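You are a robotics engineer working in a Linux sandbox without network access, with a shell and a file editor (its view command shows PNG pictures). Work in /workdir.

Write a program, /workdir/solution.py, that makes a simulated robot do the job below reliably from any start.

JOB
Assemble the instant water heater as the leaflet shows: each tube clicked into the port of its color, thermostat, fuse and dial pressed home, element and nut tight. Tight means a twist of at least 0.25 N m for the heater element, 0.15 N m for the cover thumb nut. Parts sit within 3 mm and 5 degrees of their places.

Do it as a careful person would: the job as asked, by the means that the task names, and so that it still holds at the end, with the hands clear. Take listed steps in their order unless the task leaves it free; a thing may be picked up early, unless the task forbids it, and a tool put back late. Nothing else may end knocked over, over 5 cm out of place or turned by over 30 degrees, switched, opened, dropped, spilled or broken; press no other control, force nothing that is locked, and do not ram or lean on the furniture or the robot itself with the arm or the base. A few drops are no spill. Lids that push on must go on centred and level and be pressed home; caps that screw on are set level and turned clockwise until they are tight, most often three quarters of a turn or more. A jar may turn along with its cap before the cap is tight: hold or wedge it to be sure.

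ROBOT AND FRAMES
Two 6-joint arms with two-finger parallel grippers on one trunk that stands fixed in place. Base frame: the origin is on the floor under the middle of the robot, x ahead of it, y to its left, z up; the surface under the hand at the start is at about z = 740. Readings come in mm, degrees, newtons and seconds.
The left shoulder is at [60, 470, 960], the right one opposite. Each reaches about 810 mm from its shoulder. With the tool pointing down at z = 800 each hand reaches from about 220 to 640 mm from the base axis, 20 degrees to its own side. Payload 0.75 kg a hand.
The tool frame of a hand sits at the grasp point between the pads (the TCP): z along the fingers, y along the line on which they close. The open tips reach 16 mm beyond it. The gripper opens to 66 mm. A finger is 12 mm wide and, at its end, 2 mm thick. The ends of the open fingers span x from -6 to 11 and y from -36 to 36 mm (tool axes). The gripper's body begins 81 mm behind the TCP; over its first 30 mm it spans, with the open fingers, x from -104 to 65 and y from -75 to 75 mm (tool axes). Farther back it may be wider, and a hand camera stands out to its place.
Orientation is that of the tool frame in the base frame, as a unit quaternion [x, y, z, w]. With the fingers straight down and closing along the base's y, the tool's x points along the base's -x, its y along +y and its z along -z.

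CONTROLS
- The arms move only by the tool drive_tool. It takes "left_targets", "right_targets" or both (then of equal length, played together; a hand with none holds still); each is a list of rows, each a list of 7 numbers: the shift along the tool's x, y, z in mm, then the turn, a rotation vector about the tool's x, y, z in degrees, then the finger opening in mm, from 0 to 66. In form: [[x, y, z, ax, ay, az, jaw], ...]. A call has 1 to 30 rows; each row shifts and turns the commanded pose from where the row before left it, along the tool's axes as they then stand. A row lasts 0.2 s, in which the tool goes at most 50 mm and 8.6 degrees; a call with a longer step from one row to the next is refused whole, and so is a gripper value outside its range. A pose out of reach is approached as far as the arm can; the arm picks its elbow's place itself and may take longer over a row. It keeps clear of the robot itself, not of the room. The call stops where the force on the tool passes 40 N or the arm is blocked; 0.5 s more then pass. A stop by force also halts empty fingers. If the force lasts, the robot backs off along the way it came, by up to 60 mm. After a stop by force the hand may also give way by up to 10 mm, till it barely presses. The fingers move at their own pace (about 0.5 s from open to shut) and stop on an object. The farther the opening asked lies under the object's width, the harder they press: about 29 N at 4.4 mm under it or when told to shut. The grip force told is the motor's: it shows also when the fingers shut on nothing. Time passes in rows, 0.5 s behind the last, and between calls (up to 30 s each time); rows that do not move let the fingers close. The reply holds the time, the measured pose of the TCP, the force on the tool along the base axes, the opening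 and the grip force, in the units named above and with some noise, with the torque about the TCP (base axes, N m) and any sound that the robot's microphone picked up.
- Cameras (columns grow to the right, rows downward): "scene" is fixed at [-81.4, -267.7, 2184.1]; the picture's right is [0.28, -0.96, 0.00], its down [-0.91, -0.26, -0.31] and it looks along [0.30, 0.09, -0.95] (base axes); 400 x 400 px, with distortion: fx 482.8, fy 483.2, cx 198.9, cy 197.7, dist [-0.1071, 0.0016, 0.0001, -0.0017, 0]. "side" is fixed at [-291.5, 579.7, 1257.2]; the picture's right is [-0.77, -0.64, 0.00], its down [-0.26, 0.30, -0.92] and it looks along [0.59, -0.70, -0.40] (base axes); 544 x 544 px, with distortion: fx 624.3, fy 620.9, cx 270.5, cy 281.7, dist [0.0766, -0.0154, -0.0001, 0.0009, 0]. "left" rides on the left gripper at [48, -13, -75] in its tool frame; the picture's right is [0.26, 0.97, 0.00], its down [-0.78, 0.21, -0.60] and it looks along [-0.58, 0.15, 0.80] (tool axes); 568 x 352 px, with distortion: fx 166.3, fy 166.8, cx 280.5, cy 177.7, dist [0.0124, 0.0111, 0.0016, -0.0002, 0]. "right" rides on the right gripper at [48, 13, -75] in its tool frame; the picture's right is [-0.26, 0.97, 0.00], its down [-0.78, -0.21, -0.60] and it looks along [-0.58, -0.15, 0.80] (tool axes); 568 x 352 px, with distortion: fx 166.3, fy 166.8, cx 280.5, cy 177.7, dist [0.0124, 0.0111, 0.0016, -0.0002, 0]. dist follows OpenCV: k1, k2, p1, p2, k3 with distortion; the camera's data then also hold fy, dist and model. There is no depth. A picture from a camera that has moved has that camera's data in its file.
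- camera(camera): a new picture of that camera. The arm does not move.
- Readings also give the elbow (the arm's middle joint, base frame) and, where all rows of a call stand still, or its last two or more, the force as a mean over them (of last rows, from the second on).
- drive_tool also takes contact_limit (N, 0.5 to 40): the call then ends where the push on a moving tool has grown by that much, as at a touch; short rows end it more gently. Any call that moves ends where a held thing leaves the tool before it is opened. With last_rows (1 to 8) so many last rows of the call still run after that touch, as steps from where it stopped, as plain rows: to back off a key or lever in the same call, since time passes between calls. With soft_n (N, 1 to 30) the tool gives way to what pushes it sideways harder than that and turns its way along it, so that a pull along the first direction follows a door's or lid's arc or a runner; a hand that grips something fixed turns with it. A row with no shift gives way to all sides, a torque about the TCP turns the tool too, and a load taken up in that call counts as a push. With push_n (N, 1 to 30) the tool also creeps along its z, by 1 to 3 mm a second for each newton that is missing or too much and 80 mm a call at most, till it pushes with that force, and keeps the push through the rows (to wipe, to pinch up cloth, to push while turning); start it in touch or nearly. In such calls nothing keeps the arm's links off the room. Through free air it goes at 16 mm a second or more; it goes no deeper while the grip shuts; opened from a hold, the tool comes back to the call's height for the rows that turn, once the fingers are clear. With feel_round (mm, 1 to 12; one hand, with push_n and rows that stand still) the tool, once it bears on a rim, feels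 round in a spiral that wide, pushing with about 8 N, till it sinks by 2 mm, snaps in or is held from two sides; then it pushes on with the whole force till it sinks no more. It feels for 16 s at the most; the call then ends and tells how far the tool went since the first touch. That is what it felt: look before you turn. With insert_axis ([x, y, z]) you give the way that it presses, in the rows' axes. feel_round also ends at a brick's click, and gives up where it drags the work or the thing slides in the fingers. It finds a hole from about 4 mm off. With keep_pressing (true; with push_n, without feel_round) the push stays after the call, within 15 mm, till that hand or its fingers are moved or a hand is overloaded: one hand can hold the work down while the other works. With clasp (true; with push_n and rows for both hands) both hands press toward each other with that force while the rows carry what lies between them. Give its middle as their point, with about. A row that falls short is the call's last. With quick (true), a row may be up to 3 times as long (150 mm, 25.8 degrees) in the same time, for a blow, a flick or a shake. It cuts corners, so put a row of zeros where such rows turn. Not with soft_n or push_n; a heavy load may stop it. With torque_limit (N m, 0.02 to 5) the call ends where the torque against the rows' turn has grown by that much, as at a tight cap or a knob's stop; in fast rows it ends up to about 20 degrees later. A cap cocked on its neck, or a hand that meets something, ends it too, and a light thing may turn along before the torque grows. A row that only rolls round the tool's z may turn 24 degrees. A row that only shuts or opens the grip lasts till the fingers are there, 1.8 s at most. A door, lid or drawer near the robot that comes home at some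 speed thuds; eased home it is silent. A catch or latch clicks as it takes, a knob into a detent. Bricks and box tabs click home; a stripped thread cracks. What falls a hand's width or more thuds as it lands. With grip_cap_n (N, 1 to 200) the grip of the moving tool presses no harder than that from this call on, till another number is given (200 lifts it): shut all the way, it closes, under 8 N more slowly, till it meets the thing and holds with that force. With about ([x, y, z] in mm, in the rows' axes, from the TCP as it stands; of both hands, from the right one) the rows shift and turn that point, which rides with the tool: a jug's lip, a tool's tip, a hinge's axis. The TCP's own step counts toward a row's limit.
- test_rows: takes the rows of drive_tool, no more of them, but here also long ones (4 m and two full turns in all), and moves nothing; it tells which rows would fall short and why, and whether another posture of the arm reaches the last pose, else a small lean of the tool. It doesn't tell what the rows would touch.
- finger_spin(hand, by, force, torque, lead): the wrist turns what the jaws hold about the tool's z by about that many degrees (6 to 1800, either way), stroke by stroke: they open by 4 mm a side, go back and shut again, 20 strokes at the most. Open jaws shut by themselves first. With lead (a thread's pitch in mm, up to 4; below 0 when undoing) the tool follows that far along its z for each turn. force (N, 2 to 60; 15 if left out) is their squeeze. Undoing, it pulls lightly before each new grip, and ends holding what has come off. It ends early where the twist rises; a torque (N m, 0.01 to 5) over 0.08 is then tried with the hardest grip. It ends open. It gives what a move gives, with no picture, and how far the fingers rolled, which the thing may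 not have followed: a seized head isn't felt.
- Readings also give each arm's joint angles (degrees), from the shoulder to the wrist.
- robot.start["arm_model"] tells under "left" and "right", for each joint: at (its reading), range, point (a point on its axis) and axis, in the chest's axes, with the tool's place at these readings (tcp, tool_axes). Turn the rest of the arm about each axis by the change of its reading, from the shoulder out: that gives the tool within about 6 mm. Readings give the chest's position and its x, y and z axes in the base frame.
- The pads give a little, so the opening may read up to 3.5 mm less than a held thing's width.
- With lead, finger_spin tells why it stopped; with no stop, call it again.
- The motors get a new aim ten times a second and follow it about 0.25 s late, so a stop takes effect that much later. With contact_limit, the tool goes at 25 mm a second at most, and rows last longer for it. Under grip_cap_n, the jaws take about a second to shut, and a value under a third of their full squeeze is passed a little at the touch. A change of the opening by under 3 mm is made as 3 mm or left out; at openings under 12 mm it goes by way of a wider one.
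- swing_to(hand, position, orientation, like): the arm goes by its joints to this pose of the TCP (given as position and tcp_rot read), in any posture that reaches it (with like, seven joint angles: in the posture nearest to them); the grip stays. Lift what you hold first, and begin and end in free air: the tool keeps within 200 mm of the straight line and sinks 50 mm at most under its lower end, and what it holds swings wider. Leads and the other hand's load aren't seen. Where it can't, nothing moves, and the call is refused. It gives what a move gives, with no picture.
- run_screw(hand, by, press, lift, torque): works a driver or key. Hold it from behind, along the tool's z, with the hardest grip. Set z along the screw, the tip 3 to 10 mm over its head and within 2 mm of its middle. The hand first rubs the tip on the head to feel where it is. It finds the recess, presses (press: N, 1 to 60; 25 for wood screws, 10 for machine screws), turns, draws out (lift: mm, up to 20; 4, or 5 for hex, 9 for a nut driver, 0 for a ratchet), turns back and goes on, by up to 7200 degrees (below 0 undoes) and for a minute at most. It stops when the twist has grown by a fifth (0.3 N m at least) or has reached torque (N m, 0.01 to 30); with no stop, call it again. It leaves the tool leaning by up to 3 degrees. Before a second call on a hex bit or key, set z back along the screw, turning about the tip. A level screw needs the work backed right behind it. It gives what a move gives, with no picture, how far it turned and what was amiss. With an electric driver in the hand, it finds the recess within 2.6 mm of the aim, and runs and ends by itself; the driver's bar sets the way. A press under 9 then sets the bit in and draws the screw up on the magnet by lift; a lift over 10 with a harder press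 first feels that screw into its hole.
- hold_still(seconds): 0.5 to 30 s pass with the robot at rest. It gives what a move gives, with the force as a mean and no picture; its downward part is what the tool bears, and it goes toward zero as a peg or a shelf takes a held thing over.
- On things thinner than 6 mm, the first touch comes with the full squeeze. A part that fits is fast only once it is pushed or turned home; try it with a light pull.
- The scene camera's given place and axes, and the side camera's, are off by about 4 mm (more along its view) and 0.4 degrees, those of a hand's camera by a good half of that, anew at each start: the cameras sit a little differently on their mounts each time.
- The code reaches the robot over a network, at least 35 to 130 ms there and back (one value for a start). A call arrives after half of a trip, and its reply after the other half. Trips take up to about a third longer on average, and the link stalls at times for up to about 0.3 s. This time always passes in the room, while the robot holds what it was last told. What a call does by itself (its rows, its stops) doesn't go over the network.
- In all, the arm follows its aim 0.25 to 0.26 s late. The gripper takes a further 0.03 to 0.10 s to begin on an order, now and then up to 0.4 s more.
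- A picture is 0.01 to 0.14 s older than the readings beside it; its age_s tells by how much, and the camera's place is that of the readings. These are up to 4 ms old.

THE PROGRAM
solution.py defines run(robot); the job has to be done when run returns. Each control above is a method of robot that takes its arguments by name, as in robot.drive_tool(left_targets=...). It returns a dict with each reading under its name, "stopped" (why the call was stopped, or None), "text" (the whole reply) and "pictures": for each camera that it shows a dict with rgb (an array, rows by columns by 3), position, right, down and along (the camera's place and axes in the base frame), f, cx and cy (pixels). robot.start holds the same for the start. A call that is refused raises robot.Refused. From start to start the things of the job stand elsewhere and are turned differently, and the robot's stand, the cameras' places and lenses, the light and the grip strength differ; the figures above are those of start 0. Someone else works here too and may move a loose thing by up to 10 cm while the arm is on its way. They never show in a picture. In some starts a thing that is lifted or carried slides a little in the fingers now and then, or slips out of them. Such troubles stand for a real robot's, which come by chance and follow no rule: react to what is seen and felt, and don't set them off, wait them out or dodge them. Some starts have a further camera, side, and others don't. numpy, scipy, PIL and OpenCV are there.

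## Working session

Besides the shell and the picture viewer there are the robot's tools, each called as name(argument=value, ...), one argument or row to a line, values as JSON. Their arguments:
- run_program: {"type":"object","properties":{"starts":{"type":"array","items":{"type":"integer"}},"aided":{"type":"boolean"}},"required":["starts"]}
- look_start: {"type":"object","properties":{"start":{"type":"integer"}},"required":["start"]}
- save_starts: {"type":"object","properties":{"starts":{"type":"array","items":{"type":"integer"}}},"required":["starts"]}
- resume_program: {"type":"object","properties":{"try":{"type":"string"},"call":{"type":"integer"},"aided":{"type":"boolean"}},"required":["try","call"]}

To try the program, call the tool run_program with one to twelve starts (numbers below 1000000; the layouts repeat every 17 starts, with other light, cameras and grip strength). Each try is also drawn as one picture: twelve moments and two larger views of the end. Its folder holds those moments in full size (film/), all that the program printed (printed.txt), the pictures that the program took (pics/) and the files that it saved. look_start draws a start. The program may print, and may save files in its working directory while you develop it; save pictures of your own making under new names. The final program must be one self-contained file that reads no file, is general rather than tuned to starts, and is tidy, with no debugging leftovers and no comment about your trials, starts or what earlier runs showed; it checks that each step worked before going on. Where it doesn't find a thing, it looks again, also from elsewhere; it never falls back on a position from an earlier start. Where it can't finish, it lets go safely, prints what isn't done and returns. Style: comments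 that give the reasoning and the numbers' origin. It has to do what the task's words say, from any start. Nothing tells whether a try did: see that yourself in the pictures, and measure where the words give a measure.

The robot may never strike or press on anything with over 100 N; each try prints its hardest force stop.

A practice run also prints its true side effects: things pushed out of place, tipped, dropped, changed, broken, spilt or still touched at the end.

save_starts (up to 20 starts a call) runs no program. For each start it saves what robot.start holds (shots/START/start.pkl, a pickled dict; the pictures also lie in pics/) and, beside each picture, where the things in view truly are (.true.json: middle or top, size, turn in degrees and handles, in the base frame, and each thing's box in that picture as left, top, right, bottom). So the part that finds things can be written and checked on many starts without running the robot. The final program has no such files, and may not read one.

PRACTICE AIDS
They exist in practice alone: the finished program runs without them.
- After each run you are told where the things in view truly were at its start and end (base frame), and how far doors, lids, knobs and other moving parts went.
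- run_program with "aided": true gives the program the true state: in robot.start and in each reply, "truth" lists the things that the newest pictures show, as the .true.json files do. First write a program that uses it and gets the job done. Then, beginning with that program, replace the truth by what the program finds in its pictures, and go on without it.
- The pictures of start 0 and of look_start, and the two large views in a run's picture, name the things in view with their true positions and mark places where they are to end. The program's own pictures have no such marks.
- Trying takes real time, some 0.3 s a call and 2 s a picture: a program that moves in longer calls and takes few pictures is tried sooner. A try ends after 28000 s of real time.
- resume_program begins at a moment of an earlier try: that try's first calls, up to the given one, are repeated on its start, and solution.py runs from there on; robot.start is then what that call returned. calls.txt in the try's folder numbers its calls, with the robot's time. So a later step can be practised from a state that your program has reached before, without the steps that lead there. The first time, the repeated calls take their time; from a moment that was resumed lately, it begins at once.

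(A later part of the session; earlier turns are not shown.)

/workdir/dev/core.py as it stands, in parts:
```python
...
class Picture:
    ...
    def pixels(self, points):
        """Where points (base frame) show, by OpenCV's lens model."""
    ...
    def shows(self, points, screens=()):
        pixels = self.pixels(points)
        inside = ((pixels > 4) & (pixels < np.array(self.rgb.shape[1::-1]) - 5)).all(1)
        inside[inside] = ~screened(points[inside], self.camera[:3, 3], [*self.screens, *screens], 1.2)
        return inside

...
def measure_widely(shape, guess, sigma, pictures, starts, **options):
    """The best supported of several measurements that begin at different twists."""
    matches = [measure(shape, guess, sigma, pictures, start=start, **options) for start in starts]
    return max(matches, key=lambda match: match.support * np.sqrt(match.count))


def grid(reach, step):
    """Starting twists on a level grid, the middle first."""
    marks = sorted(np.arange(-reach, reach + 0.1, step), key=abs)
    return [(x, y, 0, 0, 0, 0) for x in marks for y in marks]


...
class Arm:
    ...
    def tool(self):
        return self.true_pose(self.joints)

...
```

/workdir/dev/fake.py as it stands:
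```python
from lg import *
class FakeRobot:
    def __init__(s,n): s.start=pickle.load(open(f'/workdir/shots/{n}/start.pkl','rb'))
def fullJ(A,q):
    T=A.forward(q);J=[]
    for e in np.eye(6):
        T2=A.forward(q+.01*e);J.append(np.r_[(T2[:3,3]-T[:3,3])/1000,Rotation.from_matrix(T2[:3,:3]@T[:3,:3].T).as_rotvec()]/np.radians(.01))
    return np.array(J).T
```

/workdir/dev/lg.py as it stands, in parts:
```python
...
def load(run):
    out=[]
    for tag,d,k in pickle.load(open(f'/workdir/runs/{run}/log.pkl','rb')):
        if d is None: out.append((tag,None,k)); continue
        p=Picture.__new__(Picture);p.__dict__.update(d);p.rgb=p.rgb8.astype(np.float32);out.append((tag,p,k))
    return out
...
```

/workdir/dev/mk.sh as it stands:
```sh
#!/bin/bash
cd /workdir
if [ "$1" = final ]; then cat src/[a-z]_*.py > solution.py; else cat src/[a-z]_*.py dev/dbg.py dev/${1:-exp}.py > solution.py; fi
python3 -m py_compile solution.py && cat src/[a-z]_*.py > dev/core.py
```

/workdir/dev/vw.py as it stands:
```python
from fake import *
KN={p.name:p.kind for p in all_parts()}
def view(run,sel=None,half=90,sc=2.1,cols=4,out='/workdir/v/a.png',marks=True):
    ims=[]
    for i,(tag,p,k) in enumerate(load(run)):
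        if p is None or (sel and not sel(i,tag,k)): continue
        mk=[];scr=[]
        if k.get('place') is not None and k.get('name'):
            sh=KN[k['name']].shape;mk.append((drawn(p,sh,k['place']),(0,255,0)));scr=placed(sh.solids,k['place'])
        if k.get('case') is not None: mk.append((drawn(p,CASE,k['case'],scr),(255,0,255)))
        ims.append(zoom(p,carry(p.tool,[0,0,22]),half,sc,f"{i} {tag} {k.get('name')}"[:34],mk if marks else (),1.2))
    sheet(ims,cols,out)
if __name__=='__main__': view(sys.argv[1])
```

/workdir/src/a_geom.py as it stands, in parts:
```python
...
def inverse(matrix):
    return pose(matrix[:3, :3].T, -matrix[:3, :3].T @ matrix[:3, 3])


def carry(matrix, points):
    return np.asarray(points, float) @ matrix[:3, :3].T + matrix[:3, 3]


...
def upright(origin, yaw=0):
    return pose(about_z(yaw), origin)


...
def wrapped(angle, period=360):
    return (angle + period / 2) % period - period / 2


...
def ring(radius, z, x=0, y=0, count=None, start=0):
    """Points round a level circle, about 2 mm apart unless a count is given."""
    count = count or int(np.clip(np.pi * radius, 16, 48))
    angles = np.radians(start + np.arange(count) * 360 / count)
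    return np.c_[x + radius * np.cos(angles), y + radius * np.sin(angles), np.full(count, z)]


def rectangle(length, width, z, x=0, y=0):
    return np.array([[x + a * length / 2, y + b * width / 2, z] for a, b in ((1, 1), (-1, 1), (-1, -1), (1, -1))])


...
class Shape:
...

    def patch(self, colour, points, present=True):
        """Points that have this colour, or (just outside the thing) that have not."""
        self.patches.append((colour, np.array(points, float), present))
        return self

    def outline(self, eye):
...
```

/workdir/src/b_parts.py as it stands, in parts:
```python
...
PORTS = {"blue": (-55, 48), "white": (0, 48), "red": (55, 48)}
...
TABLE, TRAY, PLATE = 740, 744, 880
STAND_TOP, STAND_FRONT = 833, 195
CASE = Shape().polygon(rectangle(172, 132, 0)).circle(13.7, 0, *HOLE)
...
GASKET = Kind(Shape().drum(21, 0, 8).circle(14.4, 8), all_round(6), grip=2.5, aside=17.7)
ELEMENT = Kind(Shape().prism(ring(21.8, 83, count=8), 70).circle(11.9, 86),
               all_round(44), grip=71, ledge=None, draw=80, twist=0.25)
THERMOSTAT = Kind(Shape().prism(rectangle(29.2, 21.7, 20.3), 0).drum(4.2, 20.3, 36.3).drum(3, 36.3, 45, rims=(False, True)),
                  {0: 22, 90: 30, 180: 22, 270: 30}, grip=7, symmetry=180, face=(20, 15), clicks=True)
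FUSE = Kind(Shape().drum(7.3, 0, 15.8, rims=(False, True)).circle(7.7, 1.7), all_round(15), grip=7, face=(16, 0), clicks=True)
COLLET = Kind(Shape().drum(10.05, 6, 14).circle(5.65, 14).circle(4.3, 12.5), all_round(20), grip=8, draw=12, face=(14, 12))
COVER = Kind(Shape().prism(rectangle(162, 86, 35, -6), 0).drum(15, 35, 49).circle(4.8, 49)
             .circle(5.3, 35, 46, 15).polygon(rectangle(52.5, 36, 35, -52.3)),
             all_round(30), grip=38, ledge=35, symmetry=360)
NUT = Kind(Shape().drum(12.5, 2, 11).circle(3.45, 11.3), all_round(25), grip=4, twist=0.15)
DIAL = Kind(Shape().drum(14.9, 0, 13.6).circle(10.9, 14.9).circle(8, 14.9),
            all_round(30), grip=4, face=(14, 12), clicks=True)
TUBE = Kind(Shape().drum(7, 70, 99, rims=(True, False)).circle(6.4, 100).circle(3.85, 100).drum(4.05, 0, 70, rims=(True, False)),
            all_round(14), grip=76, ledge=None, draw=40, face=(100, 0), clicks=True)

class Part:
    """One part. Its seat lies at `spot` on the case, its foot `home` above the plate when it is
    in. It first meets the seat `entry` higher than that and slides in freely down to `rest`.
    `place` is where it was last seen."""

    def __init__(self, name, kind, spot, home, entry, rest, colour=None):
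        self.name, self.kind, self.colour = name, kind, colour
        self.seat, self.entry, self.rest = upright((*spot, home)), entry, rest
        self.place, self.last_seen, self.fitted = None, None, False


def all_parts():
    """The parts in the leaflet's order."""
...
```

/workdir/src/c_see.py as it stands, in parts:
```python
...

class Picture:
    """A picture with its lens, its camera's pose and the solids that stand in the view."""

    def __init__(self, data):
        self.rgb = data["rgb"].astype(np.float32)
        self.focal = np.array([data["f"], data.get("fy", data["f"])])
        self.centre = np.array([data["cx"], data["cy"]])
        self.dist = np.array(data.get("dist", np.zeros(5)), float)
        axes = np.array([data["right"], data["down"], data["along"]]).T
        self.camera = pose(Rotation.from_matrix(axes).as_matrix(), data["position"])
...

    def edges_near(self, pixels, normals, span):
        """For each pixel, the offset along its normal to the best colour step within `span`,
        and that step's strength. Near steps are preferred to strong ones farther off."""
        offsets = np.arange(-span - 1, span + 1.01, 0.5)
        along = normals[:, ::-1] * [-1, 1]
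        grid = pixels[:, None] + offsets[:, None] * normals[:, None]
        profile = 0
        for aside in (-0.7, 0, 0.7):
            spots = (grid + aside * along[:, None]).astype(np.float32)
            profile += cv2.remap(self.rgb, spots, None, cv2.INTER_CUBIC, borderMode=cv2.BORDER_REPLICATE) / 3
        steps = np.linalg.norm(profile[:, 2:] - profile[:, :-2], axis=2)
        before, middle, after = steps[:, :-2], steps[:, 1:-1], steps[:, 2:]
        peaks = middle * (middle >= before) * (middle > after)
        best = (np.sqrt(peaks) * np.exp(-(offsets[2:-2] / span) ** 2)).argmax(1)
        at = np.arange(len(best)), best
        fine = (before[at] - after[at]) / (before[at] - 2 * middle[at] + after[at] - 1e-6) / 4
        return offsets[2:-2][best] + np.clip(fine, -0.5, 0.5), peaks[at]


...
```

View /workdir/v/a.png

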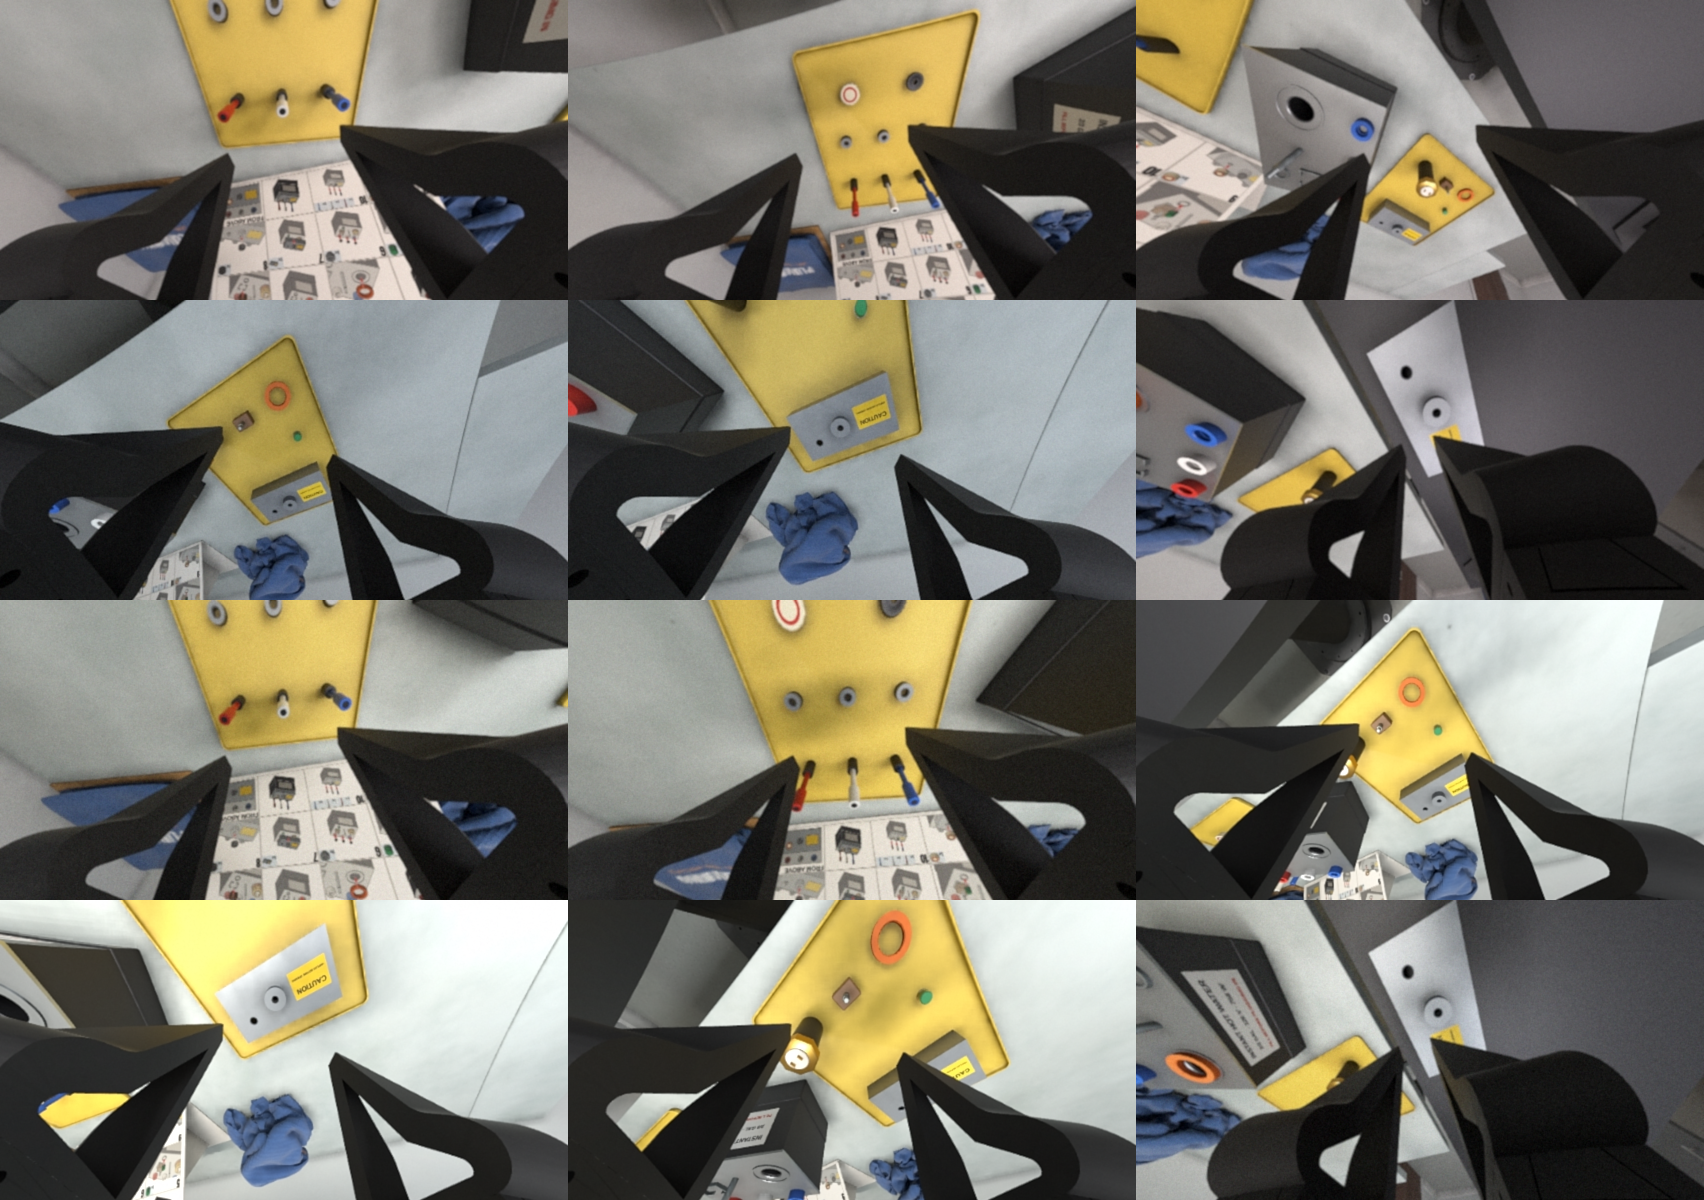

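```bash
cd /workdir/dev; cat > ov.py <<'E'
from vw import *
def overs(starts=(2,4,6,9,10,13,14),run='024'):
    for n in starts:
        L=load(f'{run}_start{n}');k0=[k for t,p,k in L if t=='scene'][0]
        for j,(t,p,k) in enumerate([x for x in L if x[0] in('over','scene')][:8]):
            yield n,j,t,p,k0
def hsv(p):
    rgb=cv2.GaussianBlur(p.rgb,(0,0),0.6);hi,lo=rgb.max(2),rgb.min(2)
    pale=rgb[(hi-lo<0.2*hi)&(hi>np.percentile(hi,60))]
    white=np.median(pale,0)
    return cv2.cvtColor((rgb/white).astype(np.float32),cv2.COLOR_RGB2HSV),white
E
python3 - <<'E'
from ov import *
import collections
S=collections.defaultdict(list)
ax=lambda z0,z1:np.c_[np.zeros((6,2)),np.linspace(z0,z1,6)]
PT={'gas':{'ring':ring(17.7,8)},'the':{'top':ring(8,20)},'fus':{'top':ring(3,16)},'ele':{'term':ring(7,86),'brass':ring(17,83),'sleeve':ax(10,40)},'col':{'top':ring(8,14),'hole':ring(1,13)},'thu':{'top':ring(8,11)},'dia':{'w':ring(4,15),'r':ring(9.5,15),'o':ring(13,14)},'blu':{'t':ax(60,92),'sl':ax(5,20)},'whi':{'t':ax(60,92)},'red':{'t':ax(60,92)},'cov':{'top':np.r_[rectangle(40,66,35,40),rectangle(60,66,35,-40)],'label':rectangle(44,28,35,-52),'hole':ring(1,35,46,15)}}
for n,j,t,p,k0 in overs():
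    h,white=hsv(p)
    if j in(0,1,5): print(n,j,white.round(),end=' ')
    for part,P in zip(all_parts(),k0['places']):
        if t=='scene': P=inverse(k0['W'])@P
        if not p.shows(carry(P,part.kind.shape.corners)).all(): continue
        m=measure_widely(part.kind.shape,P,(8,8,0,0,0,3),[p],grid(8,4),spans=(3,2,1.5))
        if m.support<.5: continue
        for nm,pts in PT[part.name[:3]].items():
            u=p.pixels(carry(m.place,pts)).round().astype(int);v=h[u[:,1],u[:,0]];v[:,0]=wrapped(v[:,0]-100)+100
            S[t,part.name[:3],nm].append(np.median(v,0))
        if part.name=='fuse' or part.name=='dial':
            u=p.pixels(carry(m.place,ring(28,0))).round().astype(int).clip(0,300);S[t,'tray',''].append(np.median(h[u[:,1],u[:,0]],0))
print()
for k in sorted(S):
    v=np.percentile(S[k],[3,50,97],axis=0);print(*k,len(S[k]),'H',v[:,0].round(),'S',v[:,1],'V',v[:,2])
E
```

```text
2 0 [152. 153. 153.] 2 1 [186. 181. 175.] 2 5 [159. 167. 171.] 4 0 [154. 147. 140.] 4 1 [159. 158. 156.] 4 5 [178. 185. 186.] 6 0 [141. 140. 139.] 6 1 [153. 151. 150.] 6 5 [198. 184. 170.] 9 0 [177. 172. 162.] 9 1 [168. 160. 147.] 9 5 [185. 187. 181.] 10 0 [155. 156. 151.] 10 1 [192. 192. 184.] 10 5 [218. 225. 221.] 13 0 [153. 149. 141.] 13 1 [184. 184. 176.] 13 5 [219. 219. 215.] 14 0 [138. 146. 153.] 14 1 [156. 162. 165.] 14 5 [174. 187. 192.] 
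over blu sl 17 H [ 38.  42. 251.] S [0.07 0.49 0.63] V [0.22 0.26 0.32]
over blu t 17 H [222. 223. 232.] S [0.26 0.46 0.56] V [0.41 0.52 0.59]
over col hole 40 H [-25.  37.  41.] S [0.04 0.3  0.49] V [0.13 0.27 0.42]
over col top 40 H [ 21.  41. 239.] S [0.02 0.04 0.12] V [0.65 0.84 0.97]
over cov hole 15 H [-14.  53. 241.] S [0.05 0.1  0.6 ] V [0.02 0.11 0.52]
over cov label 15 H [44. 46. 48.] S [0.43 0.61 0.72] V [1.11 1.18 1.28]
over cov top 15 H [230. 238. 257.] S [0.03 0.04 0.05] V [0.71 0.86 0.91]
over dia o 7 H [29. 30. 32.] S [0.22 0.22 0.24] V [1.2  1.29 1.37]
over dia r 7 H [10. 13. 16.] S [0.34 0.47 0.49] V [0.87 1.02 1.1 ]
over dia w 7 H [33. 35. 37.] S [0.15 0.16 0.16] V [1.17 1.31 1.36]
over ele brass 6 H [39. 39. 40.] S [0.51 0.58 0.62] V [0.86 0.9  1.02]
over ele sleeve 6 H [36. 39. 41.] S [0.53 0.56 0.59] V [0.21 0.25 0.28]
over ele term 6 H [26. 29. 34.] S [0.07 0.09 0.12] V [1.3  1.39 1.42]
over fus top 22 H [ 88. 132. 141.] S [0.36 0.46 0.51] V [0.67 0.74 0.89]
over gas ring 18 H [19. 20. 26.] S [0.7  0.72 0.73] V [1.06 1.14 1.21]
over red t 18 H [ 7. 11. 13.] S [0.38 0.83 0.85] V [0.7  0.84 1.  ]
over the top 20 H [22. 24. 30.] S [0.35 0.37 0.47] V [0.58 0.71 0.78]
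over thu top 7 H [-28.  -4. 262.] S [0.04 0.04 0.05] V [0.43 0.48 0.51]
over tray  29 H [43. 44. 45.] S [0.54 0.6  0.63] V [0.92 1.11 1.28]
over whi t 21 H [10. 37. 39.] S [0.04 0.15 0.25] V [0.85 1.   1.11]
scene blu sl 7 H [34. 38. 40.] S [0.29 0.42 0.67] V [0.23 0.28 0.3 ]
scene blu t 7 H [228. 230. 233.] S [0.17 0.35 0.42] V [0.52 0.58 0.65]
scene col hole 20 H [23. 35. 42.] S [0.07 0.14 0.25] V [0.36 0.7  0.83]
scene col top 20 H [36. 41. 43.] S [0.19 0.36 0.43] V [0.39 0.65 0.78]
scene cov hole 7 H [  4. 232. 270.] S [0.02 0.09 0.42] V [0.11 0.3  0.45]
scene cov label 7 H [44. 45. 45.] S [0.44 0.47 0.53] V [1.21 1.29 1.34]
scene cov top 7 H [150. 234. 248.] S [0.02 0.04 0.05] V [0.86 0.93 0.97]
scene dia o 7 H [31. 33. 37.] S [0.34 0.39 0.45] V [0.94 1.03 1.08]
scene dia r 7 H [24. 27. 31.] S [0.3  0.35 0.4 ] V [0.96 1.03 1.15]
scene dia w 7 H [23. 24. 27.] S [0.21 0.25 0.3 ] V [1.07 1.13 1.24]
scene ele brass 7 H [39. 40. 41.] S [0.54 0.56 0.62] V [0.92 1.1  1.21]
scene ele sleeve 7 H [-6. 43. 48.] S [0.06 0.3  0.53] V [1.27 1.52 1.65]
scene ele term 7 H [29. 33. 49.] S [0.05 0.13 0.17] V [1.45 1.48 1.65]
scene fus top 7 H [ 82.  99. 113.] S [0.3  0.4  0.42] V [0.78 0.83 0.91]
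scene gas ring 7 H [24. 26. 29.] S [0.68 0.7  0.72] V [1.05 1.14 1.23]
scene red t 7 H [-44.  15.  24.] S [0.11 0.83 0.88] V [0.32 0.9  0.92]
scene the top 7 H [25. 27. 30.] S [0.35 0.35 0.4 ] V [0.74 0.77 0.88]
scene thu top 7 H [38. 41. 43.] S [0.44 0.52 0.58] V [0.31 0.36 0.43]
scene tray  14 H [43. 44. 45.] S [0.57 0.6  0.66] V [0.88 1.17 1.34]
scene whi t 7 H [36. 38. 40.] S [0.17 0.21 0.26] V [1.06 1.17 1.27]
```

```bash
cd /workdir; python3 - <<'E'
def sub(f,a,b,n=1):
    s=open(f).read();assert a in s,(f,a);open(f,'w').write(s.replace(a,b) if n==0 else s.replace(a,b,n))
sub('src/a_geom.py','''    def patch(self, colour, points, present=True):
        """Points that have this colour, or (just outside the thing) that have not."""
        self.patches.append((colour, np.array(points, float), present))
        return self
''','''    def patch(self, colour, points, around=None):
        """Points that have this colour, and points around them that have not."""
        self.patches.append((colour, np.array(points, float), True))
        if around is not None:
            self.patches.append((colour, around, False))
        return self
''')
f='src/b_parts.py'
sub(f,'''

class Part:''','''
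# The first two patches of each thing are round, so they can be looked for before its turn is known.
CASE.patch("red", ring(9.2, 11.8, *PORTS["red"], 6), ring(22, 6, *PORTS["red"], 8))
CASE.patch("blue", ring(9.2, 11.8, *PORTS["blue"], 6), ring(22, 6, *PORTS["blue"], 8))
GASKET.shape.patch("orange", ring(17.7, 8, count=8), np.r_[ring(29, 4, count=8), ring(6, 4, count=4)])
ELEMENT.shape.patch("ivory", ring(7, 86, count=6), ring(18, 83, count=8)).patch("brass", ring(17, 83, count=8))
THERMOSTAT.shape.patch("brown", ring(8.5, 20.3, count=8), ring(27, 12, count=8))
FUSE.shape.patch("green", ring(3.5, 15.8, count=6), ring(16, 9, count=8))
COLLET.shape.patch("grey", ring(8, 14, count=8)).patch("black", ring(1.5, 13, count=4))
COVER.shape.patch("black", ring(1.5, 49, count=4)).patch("grey", ring(10, 49, count=8))
COVER.shape.patch("yellow", rectangle(40, 26, 35, -52.3), rectangle(64, 50, 35, -52.3))
COVER.shape.patch("grey", np.r_[rectangle(40, 66, 35, 42), rectangle(70, 66, 35, -42)])
NUT.shape.patch("charcoal", ring(8.5, 11, count=8), ring(20, 6, count=8))
DIAL.shape.patch("ivory", ring(4, 14.9, count=6)).patch("pink", ring(9.5, 14.9, count=8), ring(22, 8, count=8))
TUBE.shape.patch(None, np.r_[ring(5.2, 100, count=6), ring(3, 86, count=4)], ring(17, 92, count=8))


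class Part:''')
f='src/c_see.py'
sub(f,'''
class Picture:''','''
# Colours in close-up pictures, as shares of the table's red, green and blue.
COLOURS = {"orange": (1.14, 0.59, 0.32), "brown": (0.71, 0.55, 0.45), "green": (0.40, 0.74, 0.47),
           "ivory": (1.33, 1.25, 1.15), "brass": (0.92, 0.73, 0.39), "yellow": (1.18, 1.01, 0.46),
           "grey": (0.85, 0.85, 0.85), "charcoal": (0.48, 0.47, 0.47), "black": (0.22, 0.21, 0.19),
           "pink": (1.02, 0.65, 0.54), "red": (0.86, 0.25, 0.16), "blue": (0.26, 0.37, 0.62), "white": (1.1, 1.05, 0.97)}


def tints(rgb):
    """Two colour contrasts and brightness, each in units of how much it varies over a part."""
    red, green, blue = np.moveaxis(np.log(np.add(rgb, 0.15)), -1, 0)
    return np.stack([(red - green) / 0.14, (blue - green) / 0.18, (red + green + blue) / 3 / 0.25], -1)


class Picture:''')
sub(f,'''    def edges_near(''','''    @functools.cached_property
    def tinted(self):
        """The picture's tints with exposure and cast taken out: its pale greys are mostly the table."""
        rgb = cv2.GaussianBlur(self.rgb, (0, 0), 0.6)
        high, low = rgb.max(2), rgb.min(2)
        return tints(rgb / np.median(rgb[(high - low < 0.2 * high) & (high > np.percentile(high, 60))], 0))

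    def likeness(self, colour, points):
        """From 0 to 1, how nearly the picture has this colour at the points."""
        pixels = np.clip(self.pixels(points).round().astype(int), 0, np.array(self.rgb.shape[1::-1]) - 1)
        apart = self.tinted[pixels[..., 1], pixels[..., 0]] - tints(COLOURS[colour])
        return np.exp(-np.sum(apart ** 2, -1) / 2)

    def edges_near(''')
s=open(f).read()+'''

def colour_matches(shape, own_colour, picture, ground, turns):
    """The few best (score, pose) at which the shape's colours show, with its first patch over
    one of the points `ground` and with one of the turns."""
    pivot = shape.patches[0][1].mean(0) * [1, 1, 0]
    spots, yaws, scores = ground, np.zeros(len(ground)), np.ones(len(ground))
    for index, (colour, points, present) in enumerate(shape.patches):
        if index == 2:
            yaws = np.tile(turns, len(spots))
            spots, scores = spots.repeat(len(turns), 0), scores.repeat(len(turns))
        turned = (points - pivot) @ Rotation.from_rotvec(np.outer(yaws, [0, 0, -1]), degrees=True).as_matrix()
        likeness = picture.likeness(colour or own_colour, spots[:, None] + turned).mean(1)
        scores = scores * (likeness if present else 1 - likeness)
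        keep = np.flatnonzero(scores > 0.3 ** (index + 1))
        if not len(keep):
            return []
        spots, yaws, scores = spots[keep], yaws[keep], scores[keep]
    matches = []
    while scores.any() and len(matches) < 5:
        best = scores.argmax()
        matches.append((scores[best] ** (1 / len(shape.patches)), upright(spots[best], yaws[best]) @ upright(-pivot)))
        scores[np.linalg.norm(spots - spots[best], axis=1) < 15] = 0
    return matches
'''
open(f,'w').write(s)
E
dev/mk.sh exp3; cd dev; cat > fd.py <<'E'
from ov import *
import collections,time
T=collections.defaultdict(list);F=collections.defaultdict(list)
for n,j,t,p,k0 in overs():
    if t=='scene': continue
    spot=carry(p.tool,[0,0,p.tool[2,3]-TRAY])
    g=np.arange(-200,201,2.5);G=np.stack(np.meshgrid(g+spot[0],g+spot[1],[TRAY]),-1).reshape(-1,3)
    G[G[:,0]<STAND_FRONT,2]=STAND_TOP
    G[(abs(carry(inverse(k0['case']),G)[:,:2])<[86,66]).all(1),2]=PLATE
    parts=all_parts();t0=time.time()
    for part in parts[:5]+parts[7:]:
        kind=part.kind;mine=[P for q,P in zip(parts,k0['places']) if q.kind is kind and q.colour==part.colour]
        foot=3 if kind is ELEMENT else 0
        g2=G+[0,0,foot];g2=g2[p.shows(g2+[0,0,kind.top])]
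        got=[]
        for sc,P in colour_matches(kind.shape,part.colour,p,g2,np.arange(0,360,8) if kind is COVER else [0]):
            st=[(0,0,0,0,0,a) for a in {THERMOSTAT:range(0,180,30),ELEMENT:(0,15,30)}.get(kind,[0])]
            m=measure_widely(kind.shape,P,(4,4,2,0,0,60 if len(st)>1 else 5),[p],st,spans=(3,2,1.5))
            d=[np.hypot(*(m.place-Q)[:2,3]) for Q in mine]
            if min(d)<16: 
                if np.argmin(d) not in got: T[part.name[:3]].append((sc,m.support,sc*m.support,n,j,min(d)))
                got.append(np.argmin(d))
            else: F[part.name[:3]].append((sc,m.support,sc*m.support,n,j,*m.place[:3,3].round()))
        for i,Q in enumerate(mine):
            if i not in got and p.shows(carry(Q,kind.shape.corners)).all() and abs(Q[:2,3]-spot[:2]).max()<190: T[part.name[:3]].append((0,0,0,n,j,0))
print(time.time()-t0)
for k in T:
    a=np.array(T[k]);print(k,len(a),'col',np.percentile(a[:,0],[0,15,50]),'sup',np.percentile(a[:,1],[0,15,50]),'prod',np.sort(a[:,2])[:4],np.median(a[:,2]).round(2),'d',a[:,5].max().round(),'worst',a[a[:,2].argmin(),3:5])
    for f in sorted(F[k],key=lambda f:-f[2])[:2]: print('      false',np.array(f))
E
python3 fd.py
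```

```text
0.7799930572509766
col 45 col [0.4 0.6 0.7] sup [0.49 0.63 0.75] prod [0.26 0.28 0.3  0.34] 0.51 d 5.0 worst [2. 2.]
      false [   0.82    0.86    0.71    9.      1.    517.   -449.    743.  ]
      false [   0.78    0.83    0.65    4.      1.    528.   -317.    743.  ]
blu 18 col [0.59 0.65 0.81] sup [0.32 0.37 0.62] prod [0.26 0.28 0.29 0.32] 0.47 d 11.0 worst [10.  3.]
      false [   0.55    0.6     0.33   13.      3.    540.   -284.    745.  ]
      false [  0.64   0.37   0.24   4.     6.   701.    87.   745.  ]
whi 21 col [0.   0.   0.78] sup [0.   0.   0.46] prod [0. 0. 0. 0.] 0.34 d 13.0 worst [2. 2.]
      false [   0.84    0.72    0.6    13.      2.    333.   -411.    744.  ]
      false [   0.81    0.62    0.51    6.      2.    314.   -480.    745.  ]
red 18 col [0.   0.58 0.65] sup [0.   0.36 0.55] prod [0.   0.2  0.21 0.25] 0.36 d 15.0 worst [10.  1.]
      false [   0.61    0.21    0.13   10.      4.    488.   -228.    744.  ]
      false [   0.6     0.15    0.09   14.      4.    484.   -188.    744.  ]
thu 12 col [0.63 0.75 0.93] sup [0.16 0.46 0.76] prod [0.1  0.33 0.36 0.44] 0.72 d 10.0 worst [14.  3.]
      false [   0.78    0.73    0.57   13.      1.    705.   -374.    744.  ]
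      false [   0.75    0.74    0.55    4.      1.    692.   -329.    744.  ]
dia 13 col [0.54 0.71 0.78] sup [0.39 0.89 0.92] prod [0.27 0.5  0.67 0.69] 0.72 d 5.0 worst [9. 3.]
      false [  0.45   0.57   0.26   6.     4.   421.   117.   743.  ]
      false [   0.45    0.31    0.14   10.      3.    624.   -512.    744.  ]
ele 14 col [0.55 0.6  0.7 ] sup [0.22 0.45 0.9 ] prod [0.13 0.17 0.25 0.55] 0.64 d 8.0 worst [2. 7.]
      false [   0.51    0.42    0.22   13.      3.    510.   -269.    746.  ]
      false [   0.78    0.28    0.22   10.      2.    320.   -451.    749.  ]
the 18 col [0.76 0.84 0.9 ] sup [0.57 0.68 0.81] prod [0.51 0.52 0.59 0.6 ] 0.7 d 6.0 worst [9. 4.]
      false [   0.65    0.71    0.46   13.      1.    709.   -347.    743.  ]
      false [   0.59    0.66    0.39   13.      1.    706.   -375.    743.  ]
gas 14 col [0.92 0.97 0.97] sup [0.84 0.9  0.95] prod [0.82 0.87 0.88 0.89] 0.91 d 4.0 worst [9. 7.]
fus 17 col [0.91 0.92 0.95] sup [0.78 0.85 0.96] prod [0.73 0.75 0.76 0.82] 0.91 d 4.0 worst [9. 6.]
cov 14 col [0.58 0.71 0.74] sup [0.3  0.87 0.97] prod [0.18 0.38 0.65 0.66] 0.7 d 15.0 worst [4. 5.]
      false [  0.71   0.41   0.29  10.     5.   513.    96.   741.  ]
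      false [  0.65   0.39   0.25   6.     5.   569.    68.   742.  ]
```

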